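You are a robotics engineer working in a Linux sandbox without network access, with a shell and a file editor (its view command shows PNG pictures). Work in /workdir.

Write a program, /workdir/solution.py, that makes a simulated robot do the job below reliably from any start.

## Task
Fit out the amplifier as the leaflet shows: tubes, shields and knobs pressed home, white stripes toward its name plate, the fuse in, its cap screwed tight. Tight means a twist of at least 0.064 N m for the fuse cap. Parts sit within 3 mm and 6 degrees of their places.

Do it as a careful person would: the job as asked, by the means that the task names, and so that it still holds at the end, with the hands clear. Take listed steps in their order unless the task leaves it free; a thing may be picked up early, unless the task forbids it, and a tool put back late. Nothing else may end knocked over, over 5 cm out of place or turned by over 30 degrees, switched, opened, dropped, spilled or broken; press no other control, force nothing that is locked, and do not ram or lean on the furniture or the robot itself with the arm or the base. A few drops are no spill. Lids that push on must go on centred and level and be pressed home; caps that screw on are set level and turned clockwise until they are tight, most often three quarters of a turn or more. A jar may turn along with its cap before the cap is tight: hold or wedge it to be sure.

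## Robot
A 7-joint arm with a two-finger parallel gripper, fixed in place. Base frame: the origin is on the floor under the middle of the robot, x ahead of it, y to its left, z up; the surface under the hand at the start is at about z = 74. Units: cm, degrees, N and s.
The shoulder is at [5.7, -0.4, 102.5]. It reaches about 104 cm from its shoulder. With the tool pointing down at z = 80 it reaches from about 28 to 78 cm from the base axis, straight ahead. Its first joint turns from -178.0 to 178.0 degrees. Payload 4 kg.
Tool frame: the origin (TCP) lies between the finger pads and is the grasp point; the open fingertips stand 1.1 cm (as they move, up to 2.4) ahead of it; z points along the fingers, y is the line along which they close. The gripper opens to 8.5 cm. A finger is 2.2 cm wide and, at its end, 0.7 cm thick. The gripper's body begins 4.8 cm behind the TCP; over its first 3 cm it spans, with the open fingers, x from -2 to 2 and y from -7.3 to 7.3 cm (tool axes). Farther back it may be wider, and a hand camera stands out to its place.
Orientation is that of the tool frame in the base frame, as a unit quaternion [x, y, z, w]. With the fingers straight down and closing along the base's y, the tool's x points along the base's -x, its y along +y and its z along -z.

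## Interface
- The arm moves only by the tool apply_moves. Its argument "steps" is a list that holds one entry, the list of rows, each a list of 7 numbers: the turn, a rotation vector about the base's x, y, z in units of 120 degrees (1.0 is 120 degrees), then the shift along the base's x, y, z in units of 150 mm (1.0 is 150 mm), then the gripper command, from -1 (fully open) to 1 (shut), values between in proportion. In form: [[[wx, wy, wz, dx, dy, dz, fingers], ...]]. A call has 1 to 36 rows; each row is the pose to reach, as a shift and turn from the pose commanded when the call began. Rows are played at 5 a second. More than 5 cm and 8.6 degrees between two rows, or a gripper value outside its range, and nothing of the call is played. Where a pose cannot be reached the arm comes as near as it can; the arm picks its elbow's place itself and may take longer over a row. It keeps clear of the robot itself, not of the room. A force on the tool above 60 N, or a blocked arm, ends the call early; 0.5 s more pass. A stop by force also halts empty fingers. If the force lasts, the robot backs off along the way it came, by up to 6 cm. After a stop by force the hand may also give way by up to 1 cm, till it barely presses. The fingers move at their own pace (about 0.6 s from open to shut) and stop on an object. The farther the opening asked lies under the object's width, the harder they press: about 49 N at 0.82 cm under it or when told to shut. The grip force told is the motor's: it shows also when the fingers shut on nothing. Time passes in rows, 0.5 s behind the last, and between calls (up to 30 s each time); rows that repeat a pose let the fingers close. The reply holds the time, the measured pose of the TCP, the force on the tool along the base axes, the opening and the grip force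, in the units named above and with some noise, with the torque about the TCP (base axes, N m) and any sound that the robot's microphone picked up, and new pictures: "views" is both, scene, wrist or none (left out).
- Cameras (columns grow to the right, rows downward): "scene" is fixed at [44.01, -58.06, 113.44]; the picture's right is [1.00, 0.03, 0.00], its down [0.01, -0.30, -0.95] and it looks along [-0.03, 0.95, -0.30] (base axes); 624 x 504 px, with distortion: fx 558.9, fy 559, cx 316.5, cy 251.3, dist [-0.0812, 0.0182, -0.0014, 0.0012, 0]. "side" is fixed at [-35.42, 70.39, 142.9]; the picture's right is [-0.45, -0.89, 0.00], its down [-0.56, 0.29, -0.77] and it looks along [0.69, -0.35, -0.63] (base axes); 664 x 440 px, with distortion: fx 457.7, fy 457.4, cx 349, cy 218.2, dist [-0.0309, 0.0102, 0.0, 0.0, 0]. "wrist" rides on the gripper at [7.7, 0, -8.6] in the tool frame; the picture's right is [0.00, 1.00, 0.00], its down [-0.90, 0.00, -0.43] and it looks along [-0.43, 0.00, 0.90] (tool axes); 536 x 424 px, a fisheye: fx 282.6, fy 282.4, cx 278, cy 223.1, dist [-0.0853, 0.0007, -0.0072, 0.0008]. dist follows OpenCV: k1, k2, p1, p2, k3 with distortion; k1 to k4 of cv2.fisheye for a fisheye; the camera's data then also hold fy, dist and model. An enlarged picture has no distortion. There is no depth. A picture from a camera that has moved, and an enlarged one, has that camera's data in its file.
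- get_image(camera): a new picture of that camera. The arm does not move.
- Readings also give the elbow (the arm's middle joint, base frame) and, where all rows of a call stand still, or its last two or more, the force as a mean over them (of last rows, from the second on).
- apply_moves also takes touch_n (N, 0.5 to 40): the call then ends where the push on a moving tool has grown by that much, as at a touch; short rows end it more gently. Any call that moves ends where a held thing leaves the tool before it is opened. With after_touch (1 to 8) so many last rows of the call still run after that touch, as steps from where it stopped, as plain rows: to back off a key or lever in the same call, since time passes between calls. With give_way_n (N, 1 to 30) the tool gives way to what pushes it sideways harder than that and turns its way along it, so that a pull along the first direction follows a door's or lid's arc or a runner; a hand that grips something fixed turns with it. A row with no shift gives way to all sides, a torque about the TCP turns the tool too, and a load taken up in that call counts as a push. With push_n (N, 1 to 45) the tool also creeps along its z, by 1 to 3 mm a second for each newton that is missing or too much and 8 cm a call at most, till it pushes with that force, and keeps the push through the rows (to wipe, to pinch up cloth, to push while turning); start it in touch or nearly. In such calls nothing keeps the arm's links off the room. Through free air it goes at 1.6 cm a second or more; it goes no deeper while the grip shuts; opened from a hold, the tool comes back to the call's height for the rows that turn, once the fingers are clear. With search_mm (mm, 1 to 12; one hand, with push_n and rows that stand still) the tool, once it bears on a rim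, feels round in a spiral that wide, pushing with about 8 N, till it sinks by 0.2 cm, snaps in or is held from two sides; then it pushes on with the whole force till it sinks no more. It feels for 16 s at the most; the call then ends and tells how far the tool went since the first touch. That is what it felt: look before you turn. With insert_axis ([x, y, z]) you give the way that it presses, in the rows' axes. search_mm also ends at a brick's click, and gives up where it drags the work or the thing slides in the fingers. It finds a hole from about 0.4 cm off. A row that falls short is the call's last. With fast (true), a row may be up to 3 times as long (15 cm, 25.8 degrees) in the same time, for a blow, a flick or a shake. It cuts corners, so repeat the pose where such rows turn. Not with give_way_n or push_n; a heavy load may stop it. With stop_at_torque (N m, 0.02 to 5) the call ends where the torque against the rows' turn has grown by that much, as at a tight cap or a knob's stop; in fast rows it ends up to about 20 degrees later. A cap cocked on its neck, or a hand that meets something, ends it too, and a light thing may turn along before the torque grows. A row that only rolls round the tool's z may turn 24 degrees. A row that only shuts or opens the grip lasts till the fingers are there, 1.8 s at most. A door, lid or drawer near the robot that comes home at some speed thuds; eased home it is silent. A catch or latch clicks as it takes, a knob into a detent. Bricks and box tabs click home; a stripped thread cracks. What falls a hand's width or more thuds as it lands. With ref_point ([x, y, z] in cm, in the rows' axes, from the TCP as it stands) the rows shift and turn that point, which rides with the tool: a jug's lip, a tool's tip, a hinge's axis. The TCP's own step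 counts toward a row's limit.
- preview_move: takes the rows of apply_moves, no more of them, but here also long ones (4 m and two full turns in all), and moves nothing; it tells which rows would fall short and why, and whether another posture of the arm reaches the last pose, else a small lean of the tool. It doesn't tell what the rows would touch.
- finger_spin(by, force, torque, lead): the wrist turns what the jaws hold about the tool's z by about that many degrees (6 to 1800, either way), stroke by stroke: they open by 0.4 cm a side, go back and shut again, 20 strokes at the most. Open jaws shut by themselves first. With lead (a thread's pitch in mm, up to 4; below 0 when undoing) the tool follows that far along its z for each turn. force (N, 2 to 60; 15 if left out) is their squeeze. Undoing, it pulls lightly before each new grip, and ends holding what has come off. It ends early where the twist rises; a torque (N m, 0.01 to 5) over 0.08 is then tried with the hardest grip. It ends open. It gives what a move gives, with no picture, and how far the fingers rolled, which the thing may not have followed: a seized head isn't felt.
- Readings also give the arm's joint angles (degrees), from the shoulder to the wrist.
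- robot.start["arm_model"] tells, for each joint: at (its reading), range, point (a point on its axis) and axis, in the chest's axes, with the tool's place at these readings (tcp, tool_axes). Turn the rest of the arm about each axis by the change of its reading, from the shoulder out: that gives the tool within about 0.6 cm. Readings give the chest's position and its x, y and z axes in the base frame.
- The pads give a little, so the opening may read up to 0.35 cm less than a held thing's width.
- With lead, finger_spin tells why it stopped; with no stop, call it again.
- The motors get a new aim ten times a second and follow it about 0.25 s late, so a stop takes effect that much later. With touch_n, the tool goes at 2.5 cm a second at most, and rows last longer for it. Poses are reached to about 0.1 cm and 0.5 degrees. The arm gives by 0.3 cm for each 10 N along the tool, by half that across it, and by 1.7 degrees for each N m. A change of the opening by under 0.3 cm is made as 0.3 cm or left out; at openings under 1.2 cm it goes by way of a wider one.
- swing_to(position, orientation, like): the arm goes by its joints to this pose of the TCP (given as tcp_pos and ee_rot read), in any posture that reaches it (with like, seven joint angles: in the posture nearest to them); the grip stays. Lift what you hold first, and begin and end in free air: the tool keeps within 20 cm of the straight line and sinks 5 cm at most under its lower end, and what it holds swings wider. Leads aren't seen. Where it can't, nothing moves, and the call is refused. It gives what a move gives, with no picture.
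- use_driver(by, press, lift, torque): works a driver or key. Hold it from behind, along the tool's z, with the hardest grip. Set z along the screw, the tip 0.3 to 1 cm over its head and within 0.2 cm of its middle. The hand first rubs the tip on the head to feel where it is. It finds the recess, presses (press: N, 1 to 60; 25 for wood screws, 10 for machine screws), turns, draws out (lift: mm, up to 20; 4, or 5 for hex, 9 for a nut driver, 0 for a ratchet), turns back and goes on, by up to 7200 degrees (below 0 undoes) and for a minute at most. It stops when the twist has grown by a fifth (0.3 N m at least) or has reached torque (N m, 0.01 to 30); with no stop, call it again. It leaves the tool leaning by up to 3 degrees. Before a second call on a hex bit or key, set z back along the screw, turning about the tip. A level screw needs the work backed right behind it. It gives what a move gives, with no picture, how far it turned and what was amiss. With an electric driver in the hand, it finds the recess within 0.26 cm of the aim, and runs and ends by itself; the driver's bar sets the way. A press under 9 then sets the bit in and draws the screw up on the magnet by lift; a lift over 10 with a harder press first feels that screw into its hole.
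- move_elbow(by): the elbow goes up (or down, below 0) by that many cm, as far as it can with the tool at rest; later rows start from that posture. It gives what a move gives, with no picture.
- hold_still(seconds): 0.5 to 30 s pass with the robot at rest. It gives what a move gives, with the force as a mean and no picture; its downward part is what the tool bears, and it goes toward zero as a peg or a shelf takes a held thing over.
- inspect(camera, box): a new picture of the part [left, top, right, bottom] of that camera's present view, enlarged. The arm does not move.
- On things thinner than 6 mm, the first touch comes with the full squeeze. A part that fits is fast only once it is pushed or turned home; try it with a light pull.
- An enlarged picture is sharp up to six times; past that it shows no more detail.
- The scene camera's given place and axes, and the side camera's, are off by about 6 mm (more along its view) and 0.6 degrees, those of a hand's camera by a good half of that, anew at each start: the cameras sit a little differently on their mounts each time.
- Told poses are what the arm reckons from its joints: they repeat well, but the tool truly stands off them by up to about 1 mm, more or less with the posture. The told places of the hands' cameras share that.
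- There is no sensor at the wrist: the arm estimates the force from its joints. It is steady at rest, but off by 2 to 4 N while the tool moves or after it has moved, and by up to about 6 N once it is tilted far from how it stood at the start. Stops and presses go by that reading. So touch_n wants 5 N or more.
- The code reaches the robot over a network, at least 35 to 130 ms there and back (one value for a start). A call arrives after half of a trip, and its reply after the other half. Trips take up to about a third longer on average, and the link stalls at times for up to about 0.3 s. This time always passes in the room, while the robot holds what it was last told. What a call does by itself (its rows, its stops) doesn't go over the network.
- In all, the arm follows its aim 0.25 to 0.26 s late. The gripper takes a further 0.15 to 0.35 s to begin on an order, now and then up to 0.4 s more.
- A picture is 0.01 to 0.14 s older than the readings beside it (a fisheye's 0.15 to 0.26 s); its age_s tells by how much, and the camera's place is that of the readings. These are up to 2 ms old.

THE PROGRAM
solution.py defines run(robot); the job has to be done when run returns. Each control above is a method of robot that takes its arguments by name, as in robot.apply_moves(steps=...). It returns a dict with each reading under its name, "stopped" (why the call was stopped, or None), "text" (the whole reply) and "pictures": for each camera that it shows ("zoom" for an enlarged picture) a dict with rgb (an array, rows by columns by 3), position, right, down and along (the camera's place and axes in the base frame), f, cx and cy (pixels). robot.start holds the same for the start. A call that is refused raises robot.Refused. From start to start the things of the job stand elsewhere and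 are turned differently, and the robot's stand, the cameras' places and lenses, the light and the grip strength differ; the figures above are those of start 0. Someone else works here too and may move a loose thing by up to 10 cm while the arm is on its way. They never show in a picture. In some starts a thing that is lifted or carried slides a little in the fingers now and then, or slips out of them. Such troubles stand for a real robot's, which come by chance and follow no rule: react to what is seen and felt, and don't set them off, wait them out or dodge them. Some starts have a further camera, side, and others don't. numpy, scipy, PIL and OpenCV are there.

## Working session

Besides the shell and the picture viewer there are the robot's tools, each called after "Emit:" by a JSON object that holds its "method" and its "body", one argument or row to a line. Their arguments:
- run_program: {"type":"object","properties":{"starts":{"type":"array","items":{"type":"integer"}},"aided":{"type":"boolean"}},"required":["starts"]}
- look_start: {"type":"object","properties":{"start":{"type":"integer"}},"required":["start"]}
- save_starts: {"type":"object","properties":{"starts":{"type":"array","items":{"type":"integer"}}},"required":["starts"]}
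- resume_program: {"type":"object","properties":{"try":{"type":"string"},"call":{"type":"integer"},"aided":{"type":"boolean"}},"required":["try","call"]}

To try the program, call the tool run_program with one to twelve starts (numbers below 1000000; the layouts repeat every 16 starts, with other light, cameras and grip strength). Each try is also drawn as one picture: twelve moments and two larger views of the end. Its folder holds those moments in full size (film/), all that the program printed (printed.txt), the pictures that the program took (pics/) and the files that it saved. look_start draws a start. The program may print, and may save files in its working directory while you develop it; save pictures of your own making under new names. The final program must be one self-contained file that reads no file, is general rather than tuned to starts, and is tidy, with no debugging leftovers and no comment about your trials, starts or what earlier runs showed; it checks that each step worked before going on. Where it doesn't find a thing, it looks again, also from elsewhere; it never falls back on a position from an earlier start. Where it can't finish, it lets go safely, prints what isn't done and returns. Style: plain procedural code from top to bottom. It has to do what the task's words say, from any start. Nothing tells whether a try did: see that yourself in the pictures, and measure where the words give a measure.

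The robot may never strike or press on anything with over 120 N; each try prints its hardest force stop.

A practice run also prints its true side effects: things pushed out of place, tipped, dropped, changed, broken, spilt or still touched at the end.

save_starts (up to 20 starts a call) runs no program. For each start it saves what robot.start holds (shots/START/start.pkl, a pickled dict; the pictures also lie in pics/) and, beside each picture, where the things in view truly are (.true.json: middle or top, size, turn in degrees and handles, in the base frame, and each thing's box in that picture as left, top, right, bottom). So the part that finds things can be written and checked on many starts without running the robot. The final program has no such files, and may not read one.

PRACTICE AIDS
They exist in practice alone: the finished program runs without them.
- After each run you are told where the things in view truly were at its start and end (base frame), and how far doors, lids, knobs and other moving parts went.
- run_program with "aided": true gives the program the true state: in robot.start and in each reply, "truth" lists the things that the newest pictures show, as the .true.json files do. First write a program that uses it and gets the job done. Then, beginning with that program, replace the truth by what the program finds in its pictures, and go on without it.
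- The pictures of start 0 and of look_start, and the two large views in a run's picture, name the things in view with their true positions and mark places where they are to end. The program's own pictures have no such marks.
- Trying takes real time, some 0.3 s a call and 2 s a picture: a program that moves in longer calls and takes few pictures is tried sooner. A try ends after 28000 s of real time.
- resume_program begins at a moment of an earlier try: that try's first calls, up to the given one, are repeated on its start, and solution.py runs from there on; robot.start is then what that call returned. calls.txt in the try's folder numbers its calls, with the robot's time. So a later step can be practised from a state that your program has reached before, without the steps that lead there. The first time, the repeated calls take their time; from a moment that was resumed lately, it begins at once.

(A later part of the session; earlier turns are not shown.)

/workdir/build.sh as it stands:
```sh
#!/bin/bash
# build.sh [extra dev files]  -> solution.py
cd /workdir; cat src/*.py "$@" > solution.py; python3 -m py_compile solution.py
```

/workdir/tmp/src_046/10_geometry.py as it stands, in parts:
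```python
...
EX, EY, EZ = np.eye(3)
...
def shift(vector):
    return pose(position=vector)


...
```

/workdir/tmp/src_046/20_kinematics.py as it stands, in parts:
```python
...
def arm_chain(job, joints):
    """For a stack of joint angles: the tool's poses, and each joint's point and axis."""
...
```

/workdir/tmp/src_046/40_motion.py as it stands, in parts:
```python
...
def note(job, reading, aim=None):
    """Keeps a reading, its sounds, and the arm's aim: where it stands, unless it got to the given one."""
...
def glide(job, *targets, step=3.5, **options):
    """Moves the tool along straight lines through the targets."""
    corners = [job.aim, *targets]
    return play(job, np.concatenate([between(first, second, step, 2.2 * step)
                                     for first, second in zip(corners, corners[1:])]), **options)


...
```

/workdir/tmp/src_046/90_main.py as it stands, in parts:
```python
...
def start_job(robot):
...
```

```bash
cd /workdir && cat src/60_parts.py | sed -n 1,400p
```

```text
# ---------------------------------------------------------------- finding the parts

def middle(shape, frame):
    return place(frame, shape.length / 2 * EZ)


def tilt(frame):
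    return angle(frame[..., :3, 2], EZ)


def end_for_end(shape, frame):
    return frame @ shift(shape.length * EZ) @ turn(EX, 180)


def laid_flat(job, shape, frame):
    """The pose of a lying part set flat on the surface under it, if it nearly is."""
    centre = middle(shape, frame)
    rise = surface_height(job, centre[None])[0] + shape.radius - centre[2]
    if abs(rise) > 0.25 or abs(tilt(frame) - 90) > 7:
        return frame
    return shift(centre + rise * EZ) @ turn(EZ, bearing(frame[:3, 2])) @ turn(EY, 90) @ shift(-shape.length / 2 * EZ)


def colour_map(shot, colour):
    """From -1 to about 1 for each pixel: how well it shows that colour. Red is rare here, and counts for more."""
    if colour not in shot.fields:
        red, green, blue = np.moveaxis(cv2.GaussianBlur(shot.rgb, (0, 0), 1.0) + 3, 2, 0)
        brightest = np.maximum(np.maximum(red, green), blue)
        level = np.median(brightest)
        shot.fields[colour] = np.clip({
            "black": lambda: (0.62 - brightest / level) / 0.15,
            "metal": lambda: np.minimum(brightest / level - 0.4, blue / brightest - 0.45) / 0.15,
            "red": lambda: (0.47 - green / red) / 0.12,
            "yellow": lambda: np.minimum(0.45 - blue / green, green / red - 0.5) / 0.1,
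        }[colour](), -1, 1.3 if colour == "red" else 1).astype(np.float32)
    return shot.fields[colour]


def painted_spots(shape, eye):
    """For each painted piece that the eye sees: its colour and points on it."""
    spokes = ring(np.arange(0, 360, 30))
    for (foot, head, lower, upper), colour in shape.paint:
        share = np.array([0.2, 0.5, 0.8])[:, None, None]
        points = spokes * (lower + share * (upper - lower)) + (foot + share * (head - foot)) * EZ
        facing = np.sum(unit(spokes * (head - foot) + (lower - upper) * EZ) * unit(eye - points), axis=-1)
        if np.any(facing > 0.3):
            yield colour, points[facing > 0.3]


def part_outline(job, shape, screens):
    return visible_outline(job, lambda eye: round_outline(shape, eye, min(0.25, shape.radius / 4)), screens)


def part_match(job, shots, shape, frame, screens):
    """From about 0 to 1: how well the shots show such a part at this pose, by its edges and its colours."""
    frames = in_cameras(job, shots, frame)
    edges = outline_matches(shots, part_outline(job, shape, screens), frames)
    colours = [np.ones(1)]
    for shot, seen in zip(shots, frames):
        for colour, points in painted_spots(shape, inverse(seen)[:3, 3]):
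            points = points[in_view(job, shot, place(frame, points), screens)]
            colours.append(sample(colour_map(shot, colour), project(shot, place(seen, points))))
    return edges.sum() / (len(edges) + 8) - 0.2 * (1 - np.concatenate(colours).mean())


def fit_part(job, shots, shape, frame, screens, reaches, spread=(0.5, 0.5, 0.5, 10, 10, 10), axes=np.eye(4)):
    """The part's pose near the given one that suits the shots best, and its match.

    spread tells how far it may have shifted along, and turned about, these axes through its middle.
    """
    pivot = pose(axes[:3, :3], middle(shape, frame))
    local = inverse(pivot) @ frame
    values = fit_outline(shots, part_outline(job, shape, screens),
                         lambda values: in_cameras(job, shots, pivot @ twist(values) @ local), spread, reaches)
    frame = pivot @ twist(values) @ local
    return frame, part_match(job, shots, shape, frame, screens)


def refit(job, shot, shape, frames, screens, spread, axes=np.eye(4), margin=0.2):
    """The part's pose and match in one shot: near the first of these poses, unless another wins by the margin."""
    seen = inverse(camera_pose(job, shot)) @ frames
    points, directions = part_outline(job, shape, screens)(shot, seen[0])
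    if len(points) < 5:
        return frames[0], 0.0
    pixels, normals = drawn(shot, place(seen, points[::2]), directions[::2] @ np.swapaxes(seen[:, :3, :3], 1, 2))
    rough = edge_match(shot, pixels, normals, round(0.06 * shot.focus[0] / seen[0, 2, 3])).mean(axis=1)
    best = fit_part(job, [shot], shape, frames[0], screens, [0.3, 0.2, 0.1, 0.06], spread, axes)
    least = best[1] + margin
    for _ in range(3 if least < 0.6 else 0):
        frame = frames[np.argmax(rough)]
        rough[(distance(frames, frame) < 0.35) & (angle(frames[:, :3, 2], frame[:3, 2]) < 9)] = -1
        frame, match = fit_part(job, [shot], shape, frame, screens, [0.15, 0.1, 0.08, 0.06], spread, axes)
        if match > least:
            best, least = (frame, match), match
    return best


def resting_turns(shape):
    """Ways in which the part may be turned where it rests, with its middle at the origin."""
    tilts = [30, 60, 90, 105, 125, 150] if shape.length < 3 * shape.radius else [76, 90, 104]
    ways = grid(tilts, np.linspace(0, 360, int(5 * shape.length) + 8, endpoint=False))
    ways = np.vstack([ways, grid([0] if shape.holes else [0, 180], [0])])
    return turn(EZ, ways[:, 1]) @ turn(EY, ways[:, 0]) @ shift(-shape.length / 2 * EZ)


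def rough_matches(views, shape, frame, middles):
    """Roughly how well the part, so turned, suits the views (shot, to camera, blur) at each of these nearby middles."""
    centre, matches = np.median(middles, axis=0), 0
    for shot, to_camera, blur in views:
        seen = to_camera @ shift(centre) @ frame
        eye = inverse(seen)[:3, 3]
        points, directions = round_outline(shape, eye, 0.22 * np.sqrt(shape.length * shape.radius))
        pixels, normals = drawn(shot, place(seen, points), directions @ seen[:3, :3].T)
        slides = (project(shot, place(to_camera, middles)) - project(shot, place(to_camera, centre)))[:, None]
        matches = matches + blur / 2 * edge_match(shot, pixels + slides, normals, blur).mean(axis=1)
        colours = [sample(colour_map(shot, colour), project(shot, place(seen, points[::2])) + slides)
                   for colour, points in painted_spots(shape, eye)]
        matches -= 0.2 * (1 - np.hstack(colours).mean(axis=1)) if colours else 0
    return matches


def rough_poses(job, shots, shape, point, span, things):
    """For each way of resting, the free spots near the point where the part suits the shots best: (match, pose)."""
    keel = np.array([[max(lower, upper), 0, height] for foot, head, lower, upper in shape.hull
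                     for height in np.linspace(foot, head, int((head - foot) / 1.5) + 2)])
    views = [(shot, to_camera, round(0.15 * shot.focus[0] / place(to_camera, point)[2]))
             for shot, to_camera in zip(shots, in_cameras(job, shots, np.eye(4)))]
    free = point + grid(*[np.arange(-6, 6.1, 0.25)] * 2, [0])
    free[:, 2] = surface_height(job, free)
    free = free[clearance(things, (free + EZ)[:, None]) > 0.4]
    shares = [-0.3, 0, 0.3] if shape.length > 6 else [0]
    for frame in resting_turns(shape):
        for share in shares:
            offsets = (free - point - share * shape.length * frame[:3, 2])[:, :2]
            spots = free[np.linalg.norm(offsets, axis=1) < span + 0.42 * shape.length / len(shares)]
            if len(spots):
                underside = spots[:, None] + place(frame, keel)
                middles = spots + np.max(surface_height(job, underside) - underside[..., 2], axis=1)[:, None] * EZ
                matches = rough_matches(views, shape, frame, middles)
                yield matches.max(), shift(middles[np.argmax(matches)]) @ frame


def overlap(shape, frame, things):
    """How deep the part's core reaches into the things."""
    axis = place(frame, np.outer(np.linspace(0.6, shape.length - 0.6, 9), EZ))
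    return 0.5 * min(shape.radius, 1.0) - clearance(things, axis[None])[0]


def borne_up(job, shape, frame):
    """Whether both halves of the part have a surface under them, so that it does not hang in the air."""
    halves = place(frame, np.outer(np.linspace(0, shape.length, 8), EZ))[:, None] + 0.4 * ring(np.arange(0, 360, 45))
    support = surface_height(job, halves).reshape(2, -1).max(axis=1).min()
    return place(frame, hull_points(shape))[:, 2].min() < support + 1.3


def ranked(found):
    """Sightings (match, kind, pose) with the best first; a long part explains more than a short one."""
    return sorted(found, key=lambda sighting: (0.2 - sighting[0]) * SHAPES[sighting[1]].length ** 0.6)


def sightings(job, shots, kinds, point, span, without=()):
    """Fitted poses of such parts at rest within span of the point, clear of all that is known, the best first."""
    things, reaches = obstacles(job, without), [0.8, 0.7, 0.6, 0.5, 0.4, 0.3, 0.25, 0.2, 0.12, 0.08]
    found = []
    for kind in sorted(set(kinds)):
        shape = SHAPES[kind]
        tried = []
        for _, frame in sorted(rough_poses(job, shots, shape, point, span, things), key=lambda guess: -guess[0]):
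            new = all(angle(frame[:3, 2], other[:3, 2]) > 25 or distance(frame, other) > 2 for other in tried)
            if len(tried) < (10 if new else 5):
                tried.append(frame)
                frame, match = fit_part(job, shots, shape, frame, things, reaches)
                if overlap(shape, frame, things) < 0 and borne_up(job, shape, frame):
                    found.append((match, kind, frame))
    return ranked(found)


def oddness(job, shot, spots, things):
    """How little the surfaces at these spots look bare in the shot, from 0 to 1; -1 where it does not show them."""
    to_camera = inverse(camera_pose(job, shot))
    brightness = np.log(cv2.GaussianBlur(shot.rgb, (0, 0), 1.2).sum(axis=2) + 30)
    contrast = cv2.morphologyEx(brightness, cv2.MORPH_GRADIENT, np.ones((5, 5)))
    odd = np.maximum(np.clip((contrast - 0.12) / 0.15, 0, 1), np.clip(colour_map(shot, "black"), 0, 1) / 4)
    shown = in_view(job, shot, spots + 0.1 * EZ, things, border=8)
    return np.where(shown, sample(odd, project(shot, place(to_camera, spots))), -1)


def odd_places(job, shots, low, high, highest):
    """Places of an area (in the amplifier's frame) where the shots show something unexplained, the oddest first."""
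    xs, ys = np.arange(low[0], high[0], 0.3), np.arange(low[1], high[1], 0.3)
    spots = place(job.amp, grid(xs, ys, [0]))
    spots[:, 2] = surface_height(job, spots)
    levels = spots[:, 2].reshape(len(xs), len(ys))
    plain = (ndimage.morphological_gradient(levels, 3) == 0) & (levels < highest)
    for hole in place(job.amp, BIG_HOLES + SMALL_HOLES + FUSE_HOLES):
        plain &= np.linalg.norm(spots - hole, axis=1).reshape(levels.shape) > 1.3
    things = [(frame, half + 0.15 * is_round, is_round) for frame, half, is_round in obstacles(job)]
    total, weight = np.zeros(levels.shape), np.zeros(levels.shape)
    for shot in shots:
        odd = oddness(job, shot, spots, things).reshape(levels.shape)
        steepness = unit(shot.told[:3, 3] - spots)[:, 2].reshape(levels.shape) ** 20
        trust = ndimage.binary_erosion(odd >= 0) * plain * steepness
        total, weight = total + trust * odd, weight + trust
    density = (ndimage.gaussian_filter(total / (weight + 1e-6), 2.5)
               / (0.3 + 0.7 * ndimage.gaussian_filter(1.0 * (weight > 1e-6), 2.5)))
    peaks = np.flatnonzero((density == ndimage.maximum_filter(density, 9)) & (density > 0.12))
    return [(density.flat[peak], spots[peak] + EZ) for peak in peaks[np.argsort(-density.flat[peaks])]]


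def in_hole(job, shape, hole):
    return job.amp @ shift(np.array(hole) - shape.sink * EZ)


def standing_sightings(job, shots, kinds, point=None):
    """Fitted poses of such parts in the holes made for them (near the point, if given), the best first.

    Only slanting views count: from straight above, an empty hole looks too much like a part's top.
    """
    things = obstacles(job)
    found = []
    for kind in sorted(set(kinds)):
        shape = SHAPES[kind]
        for frame in (in_hole(job, shape, hole) for hole in shape.holes):
            if point is not None and np.linalg.norm((frame[:3, 3] - point)[:2]) > 3:
                continue
            ends = place(frame, np.outer([shape.sink + 0.3, shape.length], EZ))
            slanting = [shot for shot in shots
                        if angle((shot.told - frame)[:3, 3], EZ) > 12 and in_view(job, shot, ends, things).all()]
            fits = [fit_part(job, [shot], shape, frame, things, [0.25, 0.15, 0.1], (0.1, 0.1, 0.03, 0.7, 0.7, 1))
                    for shot in slanting]
            if fits:
                found.append((np.mean([match for _, match in fits]), kind, frame))
    return sorted(found, key=lambda sighting: -sighting[0])


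def missing_kinds(job):
    """The kinds of parts that the job needs and whose places are not known."""
    missing = [kind for kind, _ in STEPS]
    for part in job.parts:
        missing.remove(part.kind)
    return missing


def loose_parts(job, kind):
    return [part for part in job.parts if part.kind == kind and not part.fitted]


def known_parts(job):
    return [thing for part in job.parts for thing in hull_drums(part.shape, part.pose)]


def accept(job, found):
    """Takes sure sightings of missing parts into the list of parts; it asks more where closer looks have shown none."""
    for match, kind, frame in found:
        shape = SHAPES[kind]
        misses = sum(lost == kind and np.linalg.norm(point - middle(shape, frame)) < 0.7 for lost, point in job.losses)
        if (match > SURE_MATCH + 0.1 * max(misses - 1, 0) and kind in missing_kinds(job)
                and overlap(shape, frame, known_parts(job)) < 0):
            job.parts.append(SimpleNamespace(kind=kind, shape=shape, pose=frame, former=[], fitted=False, tries=0))
            log(job, "found", kind, round(match, 2), where(job, job.parts[-1])) if SHAPES[kind].length > 4 else None


def survey(job, low, high):
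    """Pictures from above of an area of the amplifier's frame, lane by lane, as far as the arm reaches."""
    xs, ys = (np.linspace(start, end, 2 * int(np.ceil((end - start) / 23)) + 1)[1::2] for start, end in zip(low, high))
    shots = []
    for lane, y in enumerate(ys):
        for x in xs[::-1 if lane % 2 else 1]:
            with suppress(Trouble):
                shots.append(look_at(job, place(job.amp, [x, y, 76]), 16, 37, eagerness=2))
    return shots


def unexplained(job, spot):
    return clearance(known_parts(job), spot[None, None])[0] > 0.9


def close_looks(job, spot, sides):
    shots = []
    for side in sides:
        shots.append(look_at(job, spot, 7.5, 25, side, shots))
    return shots


def check_holes(job, shots, low, high):
    """Finds missing parts that stand in the holes of an area: in the shots, else by close looks."""
    accept(job, standing_sightings(job, shots, missing_kinds(job)))
    for hole in SMALL_HOLES + BIG_HOLES + FUSE_HOLES:
        kinds = [kind for kind in missing_kinds(job) if hole in SHAPES[kind].holes]
        spot, aside = place(job.amp, hole) + EZ, 0.45 * job.amp[:3, 1]
        if kinds and unexplained(job, spot) and np.all((np.array(low) < hole[:2]) & (np.array(high) > hole[:2])):
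            with suppress(Trouble):
                accept(job, standing_sightings(job, close_looks(job, spot, [EZ + aside, EZ - aside]), kinds, spot))


def is_short(part):
    return part.shape.length < 4


def identify_parts(job, shots, low, high, highest):
    """Finds missing parts in an area that the shots show: in their holes, then by close looks at all that is odd.

    Any dark patch can pass for a cap or a knob, so the short parts are chosen anew after each look,
    and the oddest places are all looked at before they count as found.
    """
    check_holes(job, shots, low, high)
    before, found, visited = len(job.parts), [], []
    for least in (0.55, 0.4, 0.25):
        places = [spot for density, spot in odd_places(job, shots, low, high, highest) if density > least][:20]
        while places and (missing_kinds(job) or least > 0.5 and any(map(is_short, job.parts[before:]))):
            spot = places.pop(int(np.argmin(np.linalg.norm(places - job.aim[:3, 3], axis=1))) if least > 0.5 else 0)
            if unexplained(job, spot) and all(np.linalg.norm(spot - other) > 1.5 for other in visited):
                visited.append(spot)
                with suppress(Trouble):
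                    close = close_looks(job, spot, [EZ, EZ])
                    job.parts[before:] = [part for part in job.parts[before:] if not is_short(part)]
                    accept(job, standing_sightings(job, close, missing_kinds(job), spot))
                    sure = [seen for seen in sightings(job, close, missing_kinds(job), spot, 1.6)
                            if seen[0] > SURE_MATCH]
                    found += sure[:1] + [seen for seen in sure[1:] if seen[0] > CLEAR_MATCH]
                    accept(job, ranked(found))
                    log(job, "seen", np.round(place(inverse(job.amp), spot), 1), [(kind, round(match, 2)) for match, kind, _ in sure])
        if not missing_kinds(job):
            break
    log(job, "listed", [(part.kind, where(job, part)) for part in job.parts[before:] if part.shape.length < 4])


def take_stock(job):
    """Surveys the table: the leaflet and the basket, which the hand has to keep clear of, and all the parts."""
    shots = survey(job, *WORK_AREA)
    align_amplifier(job, shots)
    amp = job.amp
    back = [look_at(job, place(amp, [x, 28, 86]), 24, 42, amp[:3, :3] @ [0, -0.6, 1]) for x in (-8, 14)]
    leaflet = find_polygon(job, back + shots[-4:-1], LEAFLET_FACE,
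                           np.arange(-30, 30), np.arange(15, 34, 0.7), np.arange(-24, 25, 2))
    side = [look_at(job, place(amp, [52, 18, 80]), 24, 42)]
    basket = find_polygon(job, side + shots[4:7], BASKET_RIM,
                          np.arange(44, 66, 0.8), np.arange(5, 32, 0.8), np.arange(-90, 90, 3))
    if leaflet is None:
        job.bystanders = [box(amp, (-40, 40), (20, 80), (0, 101))]
    else:
        job.bystanders = [box(leaflet @ shift(LEAFLET_FACE[0] * EZ) @ turn(EX, -30), (-21, 21), (0, 9), (-0.3, 30.1))]
    if basket is None:
        job.bystanders += [box(amp, (38, 80), (2, 60), (0, 86))]
    else:
        job.bystanders += [box(basket, (-12.6, 12.6), (-15.6, 15.6), (0, 83)),
                           box(basket, (-10, 10), (-12, 12), (0, 86))]
    job.unexplored = [box(amp, (-80, 80), (-40, 40), (0, 82))]
    identify_parts(job, shots, *WORK_AREA, highest=78)
    job.unexplored = []


def scan(job, low, high):
    if missing_kinds(job):
        identify_parts(job, survey(job, low, high), low, high, highest=82)


def comb(job):
    """Looks closely all round where the missing parts were lost, since a small one hardly shows in a survey."""
    points = [point for kind, point in job.losses if kind in missing_kinds(job)][-3:]
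    spots, found = [], []
    for spot in (point + step for point in points for step in grid([-7.5, 0, 7.5], [-7.5, 0, 7.5], [0])):
        spot[2] = surface_height(job, spot[None])[0] + 1
        if all(np.linalg.norm(spot - other) > 3 for other in spots):
            spots.append(spot)
            with suppress(Trouble):
                found += sightings(job, close_looks(job, spot, [EZ, EZ]), missing_kinds(job), spot, 4.2)
    log(job, "combed", len(spots), [(kind, round(match, 2), np.round(place(inverse(job.amp), frame[:3, 3]), 1).tolist()) for match, kind, frame in ranked(found)[:6]])
    accept(job, ranked(found))


def search(job):
    """Seeks the missing parts: round where one was lost, all over the work area, more closely, and farther out."""
    low, high = np.array(WORK_AREA)
    set_fingers(job, FULL_OPENING)
    job.unexplored = [box(job.amp, (-80, 80), (-40, 40), (0, 82))]
    if job.lost_near is not None:
        spot = place(inverse(job.amp), job.lost_near)[:2]
        scan(job, spot - 11.4, spot + 11.4)
    scan(job, low, high)
    comb(job)
    scan(job, low - 14, high + (14, 4))
    job.unexplored, job.lost_near = [], None
```

```bash
cd /workdir && ls runs/046_start280/film | head -30; ls runs/047_start280 runs/047_start280/film; ls runs/046_start280/pics | head -5; ls shots | head -50 | tr '\n' ' '
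```

```text
00_0s.png
01_48s.png
02_101s.png
03_254s.png
04_397s.png
05_621s.png
06_851s.png
07_1065s.png
08_1314s.png
09_1811s.png
10_2228s.png
11_2676s.png
runs/047_start280:
calls.txt
film
film.png
moment.pkl
moment2.pkl
printed.txt
solution.py

runs/047_start280/film:
00_0s.png
01_36s.png
02_86s.png
03_145s.png
04_226s.png
05_357s.png
06_495s.png
07_766s.png
08_895s.png
09_1058s.png
10_1304s.png
11_1511s.png
000_scene.json
000_scene.png
000_side.json
000_side.png
000_wrist.json
0 1 10 11 12 13 14 15 2 3 4 5 6 7 8 9 
```

View /workdir/runs/047_start280/film.png

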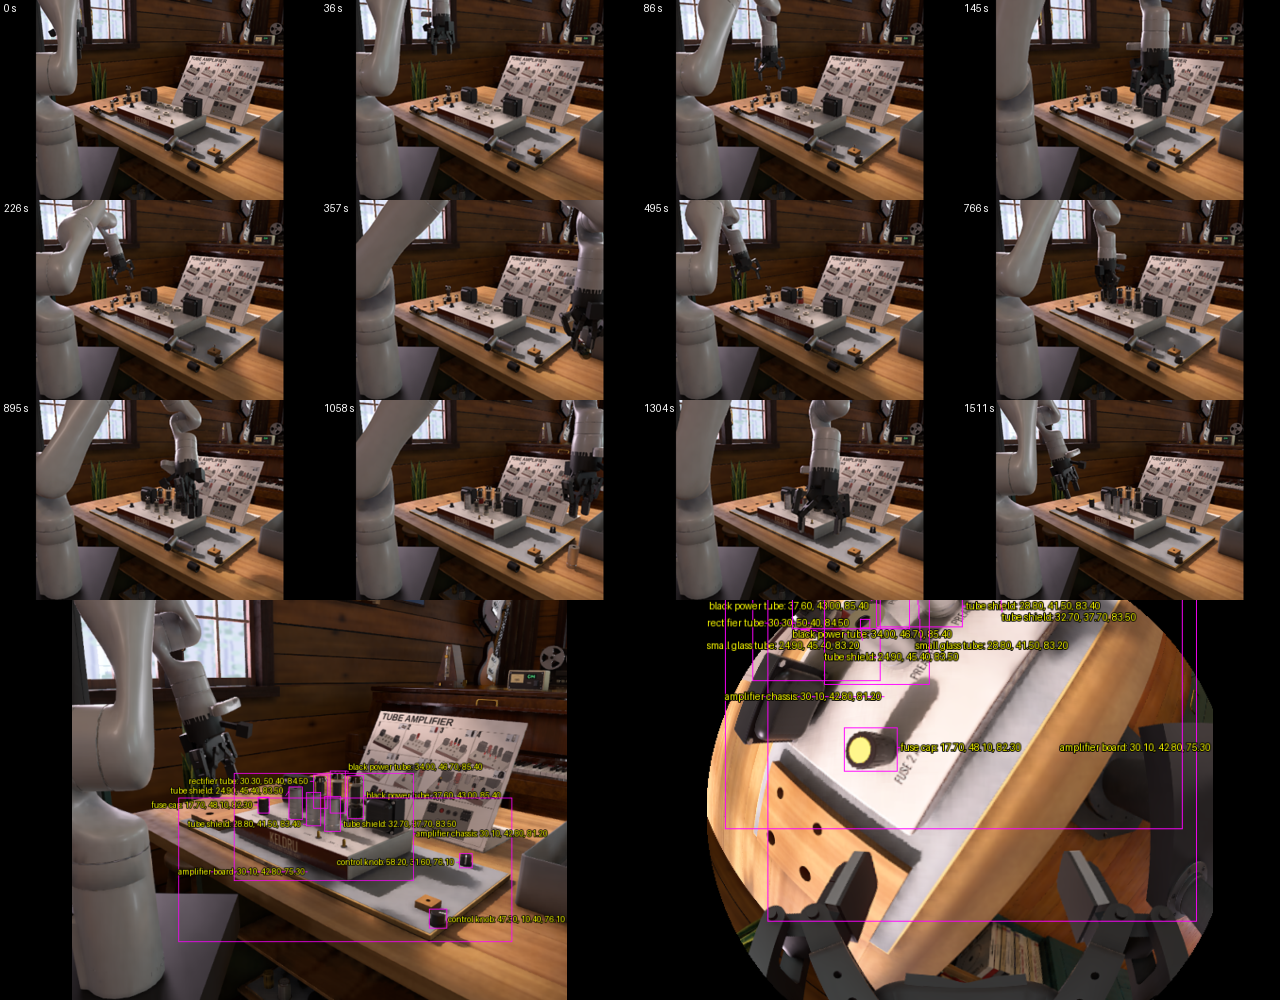

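```bash
cd /workdir && cat > dev/mast.py <<'EOF'


def run(robot):
    job = start_job(robot)
    print("shoulder", np.round(job.shoulder, 1))

    def go(joints):
        joints = np.array(joints, float)
        target = arm_chain(job, joints[None])[0][0]
        try:
            r = robot.swing_to(position=target[:3, 3].tolist(), orientation=Rotation.from_matrix(target[:3, :3]).as_quat().tolist(), like=joints.tolist())
        except robot.Refused as e:
            return "refused " + str(e)[:100], None
        note(job, r)
        return r["stopped"], r
    now = np.array(job.reading["joint angles"])
    glide(job, shift(12 * EZ) @ job.aim)
    print(go([0, 10, 0, 80, 0, 20, 0])[0])
    for j2, j3, j4, j6 in ((10, 0, 115, -40), (18, 0, 115, -45), (25, 0, 110, -50), (35, 0, 90, -45), (45, 0, 70, -45), (55, 0, 45, -40), (25, -25, 110, -50), (25, 25, 110, -50), (40, -25, 80, -45), (40, 25, 80, -45)):
        go([60, j2, j3, j4, 0, j6, 0])
        out = []
        for j1 in range(84, 130, 4):
            stop, r = go([j1, j2, j3, j4, 0, j6, 0])
            if r is not None:
                out.append((j1, r["joint angles"][:3], r["elbow"]))
            if stop:
                break
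        print((j2, j3, j4), "->", j1, stop, out[-2:], "tcp", job.reading["tcp_pos"])
    go([40, 10, 0, 80, 0, 20, 0])
EOF
./build.sh dev/common.py dev/mast.py
```

```text
(no output)
```

Emit:
{"method": "run_program", "body": {
  "starts": [280,0,5,2]
}}

```text
start 280: the program ran to its end; ended at 114 s after 74 calls; force stops 0; side effects: none; picture: runs/048_start280/film.png
truly, at the start (base frame, cm): glass fuse middle [47.0, 15.2, 76.8], turned -45.0 degrees; rectifier tube middle [5.4, 74.4, 75.6], turned 14.0 degrees; black power tube middle [-0.4, 53.8, 76.8], turned 37.0 degrees; black power tube middle [13.1, 70.4, 80.6], turned -45.0 degrees; small glass tube middle [7.4, 54.8, 78.7], turned -45.0 degrees; tube shield middle [33.9, 19.8, 76.6], turned -29.0 degrees; small glass tube middle [12.7, 60.1, 78.7], turned -45.0 degrees; tube shield middle [38.6, 17.7, 76.6], turned -137.0 degrees; small glass tube middle [18.0, 65.4, 78.7], turned -45.0 degrees; tube shield middle [41.0, 59.9, 75.4], turned 107.0 degrees; control knob middle [47.3, 10.4, 76.1], turned 60.0 degrees; control knob middle [58.2, 31.6, 76.1], turned -19.0 degrees; fuse cap middle [39.6, 8.1, 75.1], turned -140.0 degrees; amplifier board middle [30.1, 42.8, 75.3], turned -45.0 degrees; amplifier chassis middle [30.1, 42.8, 81.2], turned -45.0 degrees
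truly, at the end (base frame, cm): glass fuse middle [47.0, 15.2, 76.8], turned -45.0 degrees; rectifier tube middle [5.4, 74.4, 75.6], turned 14.0 degrees; black power tube middle [-0.4, 53.8, 76.8], turned 37.0 degrees; black power tube middle [13.1, 70.4, 80.6], turned -45.0 degrees; small glass tube middle [7.4, 54.8, 78.7], turned -45.0 degrees; tube shield middle [33.9, 19.8, 76.6], turned -29.0 degrees; small glass tube middle [12.7, 60.1, 78.7], turned -45.0 degrees; tube shield middle [38.6, 17.7, 76.6], turned -137.0 degrees; small glass tube middle [18.0, 65.4, 78.7], turned -45.0 degrees; tube shield middle [41.0, 59.9, 75.4], turned 107.0 degrees; control knob middle [47.3, 10.4, 76.1], turned 60.0 degrees; control knob middle [58.2, 31.6, 76.1], turned -19.0 degrees; fuse cap middle [39.6, 8.1, 75.1], turned -140.0 degrees
shoulder [  6.5   0.  102.5]
None
(10, 0, 115) -> 100 refused it found no way there; nothing moved [(92, [87.3, 10.2, -5.6], [6.9, 7.28, 143.9]), (96, [93.9, 10.1, -2.7], [6.0, 7.41, 143.9])] tcp [-0.88, 63.57, 128.63]
(18, 0, 115) -> 92 refused it found no way there; nothing moved [(84, [83.6, 18.1, -0.9], [8.01, 12.9, 142.5]), (88, [85.7, 18.2, -3.1], [7.5, 13.01, 142.49])] tcp [8.14, 66.9, 122.16]
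(25, 0, 110) -> 100 refused it found no way there; nothing moved [(92, [89.5, 25.1, -3.4], [6.71, 17.8, 140.59]), (96, [95.6, 25.0, -0.3], [4.79, 17.7, 140.59])] tcp [-1.47, 70.42, 121.1]
(35, 0, 90) -> 104 refused it found no way there; nothing moved [(96, [94.8, 35.1, -1.7], [4.5, 24.1, 136.89]), (100, [98.9, 35.1, -1.9], [2.78, 23.93, 136.89])] tcp [-8.02, 79.1, 124.35]
(45, 0, 70) -> 116 refused it found no way there; nothing moved [(108, [107.0, 45.1, -1.7], [-2.2, 28.61, 132.19]), (112, [112.0, 45.1, 0.1], [-4.7, 27.8, 132.19])] tcp [-26.85, 80.89, 129.54]
(55, 0, 45) -> 112 refused it found no way there; nothing moved [(104, [103.2, 55.2, -2.6], [-1.3, 33.8, 126.51]), (108, [107.7, 55.0, -1.3], [-4.0, 33.0, 126.63])] tcp [-22.66, 87.64, 136.68]
(25, -25, 110) -> 92 refused it found no way there; nothing moved [(84, [83.7, 25.2, -25.9], [8.5, 17.52, 140.71]), (88, [88.6, 25.0, -24.5], [7.0, 17.49, 140.72])] tcp [-15.6, 66.36, 123.55]
(25, 25, 110) -> 100 refused it found no way there; nothing moved [(92, [90.1, 24.6, 22.5], [6.6, 17.7, 140.59]), (96, [93.9, 24.9, 22.0], [5.32, 17.89, 140.51])] tcp [22.78, 68.69, 123.1]
(40, -25, 80) -> 112 refused it found no way there; nothing moved [(104, [104.1, 39.9, -24.8], [-0.01, 26.1, 134.91]), (108, [107.3, 40.2, -26.3], [-1.38, 25.92, 134.8])] tcp [-38.39, 69.9, 130.28]
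(40, 25, 80) -> 116 refused it found no way there; nothing moved [(108, [106.5, 39.6, 22.2], [-1.09, 26.01, 134.8]), (112, [110.4, 39.6, 22.1], [-2.87, 25.5, 134.81])] tcp [-5.29, 82.88, 129.6]

start 0: the program ran to its end; ended at 118 s after 75 calls; force stops 0; side effects: none; picture: runs/048_start0/film.png
truly, at the start (base frame, cm): glass fuse middle [57.6, 4.6, 76.8], turned -45.0 degrees; rectifier tube middle [8.3, 66.1, 75.6], turned 136.0 degrees; black power tube middle [13.1, 49.1, 80.6], turned -45.0 degrees; black power tube middle [23.7, 59.8, 80.6], turned -45.0 degrees; small glass tube middle [18.0, 44.2, 78.7], turned -45.0 degrees; tube shield middle [46.6, 7.6, 76.6], turned -136.0 degrees; small glass tube middle [23.3, 49.5, 78.7], turned -45.0 degrees; tube shield middle [52.3, 1.5, 76.6], turned -40.0 degrees; small glass tube middle [28.6, 54.8, 78.7], turned -45.0 degrees; tube shield middle [68.3, 23.4, 76.6], turned 139.0 degrees; control knob middle [55.1, 17.0, 76.1], turned -36.0 degrees; control knob middle [70.4, 28.3, 74.9], turned 139.0 degrees; fuse cap middle [69.9, 6.9, 75.5], turned -49.0 degrees; amplifier chassis middle [40.7, 32.2, 81.2], turned -45.0 degrees; amplifier board middle [40.7, 32.2, 75.3], turned -45.0 degrees
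truly, at the end (base frame, cm): glass fuse middle [57.6, 4.6, 76.8], turned -45.0 degrees; rectifier tube middle [8.3, 66.1, 75.6], turned 136.0 degrees; black power tube middle [13.1, 49.1, 80.6], turned -45.0 degrees; black power tube middle [23.7, 59.8, 80.6], turned -45.0 degrees; small glass tube middle [18.0, 44.2, 78.7], turned -45.0 degrees; tube shield middle [46.6, 7.6, 76.6], turned -136.0 degrees; small glass tube middle [23.3, 49.5, 78.7], turned -45.0 degrees; tube shield middle [52.3, 1.5, 76.6], turned -40.0 degrees; small glass tube middle [28.6, 54.8, 78.7], turned -45.0 degrees; tube shield middle [68.3, 23.4, 76.6], turned 139.0 degrees; control knob middle [55.1, 17.0, 76.1], turned -36.0 degrees; control knob middle [70.4, 28.3, 74.9], turned 139.0 degrees; fuse cap middle [69.9, 6.9, 75.5], turned -49.0 degrees
shoulder [  5.7  -0.4 102.5]
None
(10, 0, 115) -> 100 refused it found no way there; nothing moved [(92, [87.3, 10.2, -5.8], [6.91, 7.39, 143.89]), (96, [95.0, 10.0, -1.1], [5.9, 7.3, 143.91])] tcp [-0.8, 63.48, 128.62]
(18, 0, 115) -> 100 refused it found no way there; nothing moved [(92, [93.5, 17.9, 1.8], [5.7, 12.91, 142.49]), (96, [95.5, 17.9, -0.5], [5.3, 12.9, 142.51])] tcp [-1.05, 66.5, 122.14]
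(25, 0, 110) -> 100 refused it found no way there; nothing moved [(92, [91.1, 25.0, -1.3], [6.19, 17.78, 140.6]), (96, [95.8, 25.0, -0.3], [4.68, 17.7, 140.59])] tcp [-1.59, 70.4, 121.09]
(35, 0, 90) -> 104 refused it found no way there; nothing moved [(96, [95.0, 35.0, -1.7], [4.39, 24.1, 136.89]), (100, [98.8, 35.1, -2.0], [2.81, 24.0, 136.91])] tcp [-8.05, 79.15, 124.33]
(45, 0, 70) -> 116 refused it found no way there; nothing moved [(108, [106.4, 45.1, -3.3], [-1.89, 28.72, 132.2]), (112, [112.0, 45.0, 0.0], [-4.6, 27.81, 132.2])] tcp [-26.8, 80.87, 129.51]
(55, 0, 45) -> 112 refused it found no way there; nothing moved [(104, [103.2, 55.2, -2.3], [-1.42, 33.8, 126.49]), (108, [107.6, 55.1, -1.3], [-3.89, 33.1, 126.59])] tcp [-22.51, 87.7, 136.56]
(25, -25, 110) -> 92 refused it found no way there; nothing moved [(84, [83.3, 25.3, -26.2], [8.69, 17.61, 140.59]), (88, [88.8, 24.9, -24.0], [7.01, 17.51, 140.72])] tcp [-15.49, 66.37, 123.53]
(25, 25, 110) -> 100 refused it found no way there; nothing moved [(92, [89.9, 24.7, 22.1], [6.6, 17.81, 140.59]), (96, [94.0, 24.6, 21.9], [5.4, 17.72, 140.6])] tcp [22.71, 68.69, 123.08]
(40, -25, 80) -> 108 refused it found no way there; nothing moved [(100, [98.8, 40.3, -27.1], [2.51, 26.7, 134.8]), (104, [103.7, 40.1, -25.9], [0.18, 26.21, 134.9])] tcp [-33.4, 72.86, 130.29]
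(40, 25, 80) -> 116 refused it found no way there; nothing moved [(108, [106.5, 39.8, 22.3], [-1.19, 26.09, 134.7]), (112, [110.5, 39.6, 22.2], [-2.92, 25.49, 134.67])] tcp [-5.32, 82.88, 129.64]

start 5: the program ran to its end; ended at 110 s after 75 calls; force stops 0; side effects: none; picture: runs/048_start5/film.png
truly, at the start (base frame, cm): glass fuse middle [44.0, -22.5, 76.8], turned -90.0 degrees; rectifier tube middle [58.2, 49.6, 75.6], turned 89.0 degrees; black power tube middle [37.8, 25.6, 76.8], turned -164.0 degrees; black power tube middle [59.0, 40.5, 80.6], turned -90.0 degrees; small glass tube middle [44.0, 33.5, 78.7], turned -90.0 degrees; tube shield middle [51.3, -16.5, 76.6], turned -54.0 degrees; small glass tube middle [51.5, 33.5, 78.7], turned -90.0 degrees; tube shield middle [38.3, -15.2, 76.6], turned 121.0 degrees; small glass tube middle [59.0, 33.5, 78.7], turned -90.0 degrees; tube shield middle [64.1, -12.3, 76.6], turned 21.0 degrees; control knob middle [42.0, -29.7, 75.1], turned -8.0 degrees; control knob middle [64.1, -22.0, 76.1], turned 10.0 degrees; fuse cap middle [39.5, -22.6, 76.3], turned -123.0 degrees; amplifier chassis middle [51.5, 9.0, 81.2], turned -90.0 degrees; amplifier board middle [51.5, 9.0, 75.3], turned -90.0 degrees
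truly, at the end (base frame, cm): glass fuse middle [44.0, -22.5, 76.8], turned -90.0 degrees; rectifier tube middle [58.2, 49.6, 75.6], turned 89.0 degrees; black power tube middle [37.8, 25.6, 76.8], turned -164.0 degrees; black power tube middle [59.0, 40.5, 80.6], turned -90.0 degrees; small glass tube middle [44.0, 33.5, 78.7], turned -90.0 degrees; tube shield middle [51.3, -16.5, 76.6], turned -54.0 degrees; small glass tube middle [51.5, 33.5, 78.7], turned -90.0 degrees; tube shield middle [38.3, -15.2, 76.6], turned 121.0 degrees; small glass tube middle [59.0, 33.5, 78.7], turned -90.0 degrees; tube shield middle [64.1, -12.3, 76.6], turned 21.0 degrees; control knob middle [42.0, -29.7, 75.1], turned -8.0 degrees; control knob middle [64.1, -22.0, 76.1], turned 10.0 degrees; fuse cap middle [39.5, -22.6, 76.3], turned -123.0 degrees
shoulder [  6.4  -0.4 102.5]
None
(10, 0, 115) -> 100 refused it found no way there; nothing moved [(92, [87.2, 10.2, -5.6], [6.91, 7.41, 143.9]), (96, [95.4, 10.0, -0.9], [5.81, 7.3, 143.9])] tcp [-0.82, 63.52, 128.6]
(18, 0, 115) -> 100 refused it found no way there; nothing moved [(92, [92.9, 18.0, 1.1], [5.89, 13.01, 142.51]), (96, [94.9, 18.1, -1.3], [5.42, 12.99, 142.5])] tcp [-1.14, 66.57, 122.18]
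(25, 0, 110) -> 100 refused it found no way there; nothing moved [(92, [91.1, 25.1, -1.5], [6.19, 17.79, 140.59]), (96, [96.0, 25.0, -0.2], [4.7, 17.8, 140.59])] tcp [-1.49, 70.47, 121.11]
(35, 0, 90) -> 104 refused it found no way there; nothing moved [(96, [94.9, 35.1, -1.9], [4.5, 24.2, 136.91]), (100, [98.7, 35.1, -1.9], [2.89, 23.99, 136.89])] tcp [-8.08, 79.15, 124.32]
(45, 0, 70) -> 116 refused it found no way there; nothing moved [(108, [107.0, 45.0, -1.8], [-2.2, 28.6, 132.2]), (112, [112.1, 44.8, 0.1], [-4.7, 27.69, 132.31])] tcp [-26.73, 80.91, 129.54]
(55, 0, 45) -> 112 refused it found no way there; nothing moved [(104, [103.1, 55.1, -2.5], [-1.31, 33.68, 126.61]), (108, [107.6, 55.0, -1.3], [-3.88, 33.0, 126.59])] tcp [-22.6, 87.62, 136.63]
(25, -25, 110) -> 92 refused it found no way there; nothing moved [(84, [83.3, 25.3, -25.9], [8.67, 17.5, 140.7]), (88, [88.8, 25.0, -24.1], [6.99, 17.52, 140.71])] tcp [-15.48, 66.35, 123.5]
(25, 25, 110) -> 100 refused it found no way there; nothing moved [(92, [89.8, 24.7, 21.9], [6.71, 17.8, 140.59]), (96, [93.4, 24.7, 21.5], [5.5, 17.78, 140.59])] tcp [22.78, 68.72, 123.06]
(40, -25, 80) -> 108 refused it found no way there; nothing moved [(100, [99.1, 40.3, -26.2], [2.3, 26.69, 134.81]), (104, [103.5, 40.2, -25.9], [0.31, 26.41, 134.82])] tcp [-33.32, 72.92, 130.18]
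(40, 25, 80) -> 116 refused it found no way there; nothing moved [(108, [106.5, 39.7, 22.3], [-1.1, 26.1, 134.7]), (112, [110.5, 39.6, 22.3], [-2.89, 25.5, 134.69])] tcp [-5.25, 82.83, 129.55]

start 2: the program ran to its end; ended at 115 s after 72 calls; force stops 0; side effects: none; picture: runs/048_start2/film.png
truly, at the start (base frame, cm): glass fuse middle [47.0, 15.2, 76.8], turned -45.0 degrees; rectifier tube middle [2.5, 74.9, 75.6], turned -61.0 degrees; black power tube middle [-11.8, 66.3, 75.6], turned -30.0 degrees; black power tube middle [13.1, 70.4, 80.6], turned -45.0 degrees; small glass tube middle [7.4, 54.8, 78.7], turned -45.0 degrees; tube shield middle [42.0, 10.9, 76.6], turned 163.0 degrees; small glass tube middle [12.7, 60.1, 78.7], turned -45.0 degrees; tube shield middle [47.4, 25.5, 78.4], turned -45.0 degrees; small glass tube middle [18.0, 65.4, 78.7], turned -45.0 degrees; tube shield middle [53.2, 33.6, 76.6], turned -110.0 degrees; control knob middle [37.5, 16.1, 76.1], turned -93.0 degrees; control knob middle [56.3, 23.4, 76.1], turned -51.0 degrees; fuse cap middle [43.3, 21.2, 76.3], turned -135.0 degrees; amplifier chassis middle [30.0, 42.8, 81.2], turned -45.0 degrees; amplifier board middle [30.0, 42.8, 75.3], turned -45.0 degrees
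truly, at the end (base frame, cm): glass fuse middle [47.0, 15.2, 76.8], turned -45.0 degrees; rectifier tube middle [2.5, 74.9, 75.6], turned -61.0 degrees; black power tube middle [-11.8, 66.3, 75.6], turned -30.0 degrees; black power tube middle [13.1, 70.4, 80.6], turned -45.0 degrees; small glass tube middle [7.4, 54.8, 78.7], turned -45.0 degrees; tube shield middle [42.0, 10.9, 76.6], turned 163.0 degrees; small glass tube middle [12.7, 60.1, 78.7], turned -45.0 degrees; tube shield middle [47.4, 25.5, 78.4], turned -45.0 degrees; small glass tube middle [18.0, 65.4, 78.7], turned -45.0 degrees; tube shield middle [53.2, 33.6, 76.6], turned -110.0 degrees; control knob middle [37.5, 16.1, 76.1], turned -93.0 degrees; control knob middle [56.3, 23.4, 76.1], turned -51.0 degrees; fuse cap middle [43.3, 21.2, 76.3], turned -135.0 degrees
shoulder [  6.5  -0.2 102.5]
None
(10, 0, 115) -> 100 refused it found no way there; nothing moved [(92, [87.7, 10.2, -5.3], [6.77, 7.39, 143.9]), (96, [94.3, 10.1, -2.1], [6.0, 7.4, 143.89])] tcp [-0.91, 63.51, 128.6]
(18, 0, 115) -> 88 refused it found no way there; nothing moved [(84, [83.5, 18.0, -0.6], [7.99, 12.81, 142.5])] tcp [12.81, 66.56, 122.16]
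(25, 0, 110) -> 100 refused it found no way there; nothing moved [(92, [90.7, 25.0, -1.8], [6.29, 17.71, 140.59]), (96, [95.8, 24.9, -0.1], [4.69, 17.7, 140.6])] tcp [-1.56, 70.42, 121.12]
(35, 0, 90) -> 104 refused it found no way there; nothing moved [(96, [94.9, 35.1, -1.8], [4.51, 24.09, 136.91]), (100, [99.0, 35.1, -1.7], [2.78, 24.0, 136.89])] tcp [-8.14, 79.09, 124.29]
(45, 0, 70) -> 116 refused it found no way there; nothing moved [(108, [107.2, 45.1, -1.7], [-2.29, 28.59, 132.2]), (112, [112.1, 45.0, 0.1], [-4.69, 27.8, 132.2])] tcp [-26.8, 80.9, 129.57]
(55, 0, 45) -> 112 refused it found no way there; nothing moved [(104, [103.1, 55.0, -2.8], [-1.29, 33.69, 126.61]), (108, [107.5, 55.0, -1.3], [-3.9, 33.0, 126.6])] tcp [-22.55, 87.68, 136.76]
(25, -25, 110) -> 92 refused it found no way there; nothing moved [(84, [83.0, 25.3, -26.2], [8.8, 17.51, 140.7]), (88, [88.7, 24.9, -24.2], [7.01, 17.39, 140.81])] tcp [-15.53, 66.34, 123.61]
(25, 25, 110) -> 100 refused it found no way there; nothing moved [(92, [89.8, 24.6, 22.1], [6.62, 17.71, 140.63]), (96, [94.1, 24.6, 22.2], [5.3, 17.69, 140.6])] tcp [22.67, 68.63, 123.1]
(40, -25, 80) -> 108 refused it found no way there; nothing moved [(100, [99.2, 40.3, -26.8], [2.3, 26.69, 134.8]), (104, [103.6, 40.1, -25.9], [0.19, 26.29, 134.9])] tcp [-33.42, 72.82, 130.28]
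(40, 25, 80) -> 116 refused it found no way there; nothing moved [(108, [106.3, 39.7, 22.1], [-1.1, 26.1, 134.71]), (112, [110.2, 39.7, 21.9], [-2.8, 25.61, 134.71])] tcp [-5.27, 82.89, 129.6]
```

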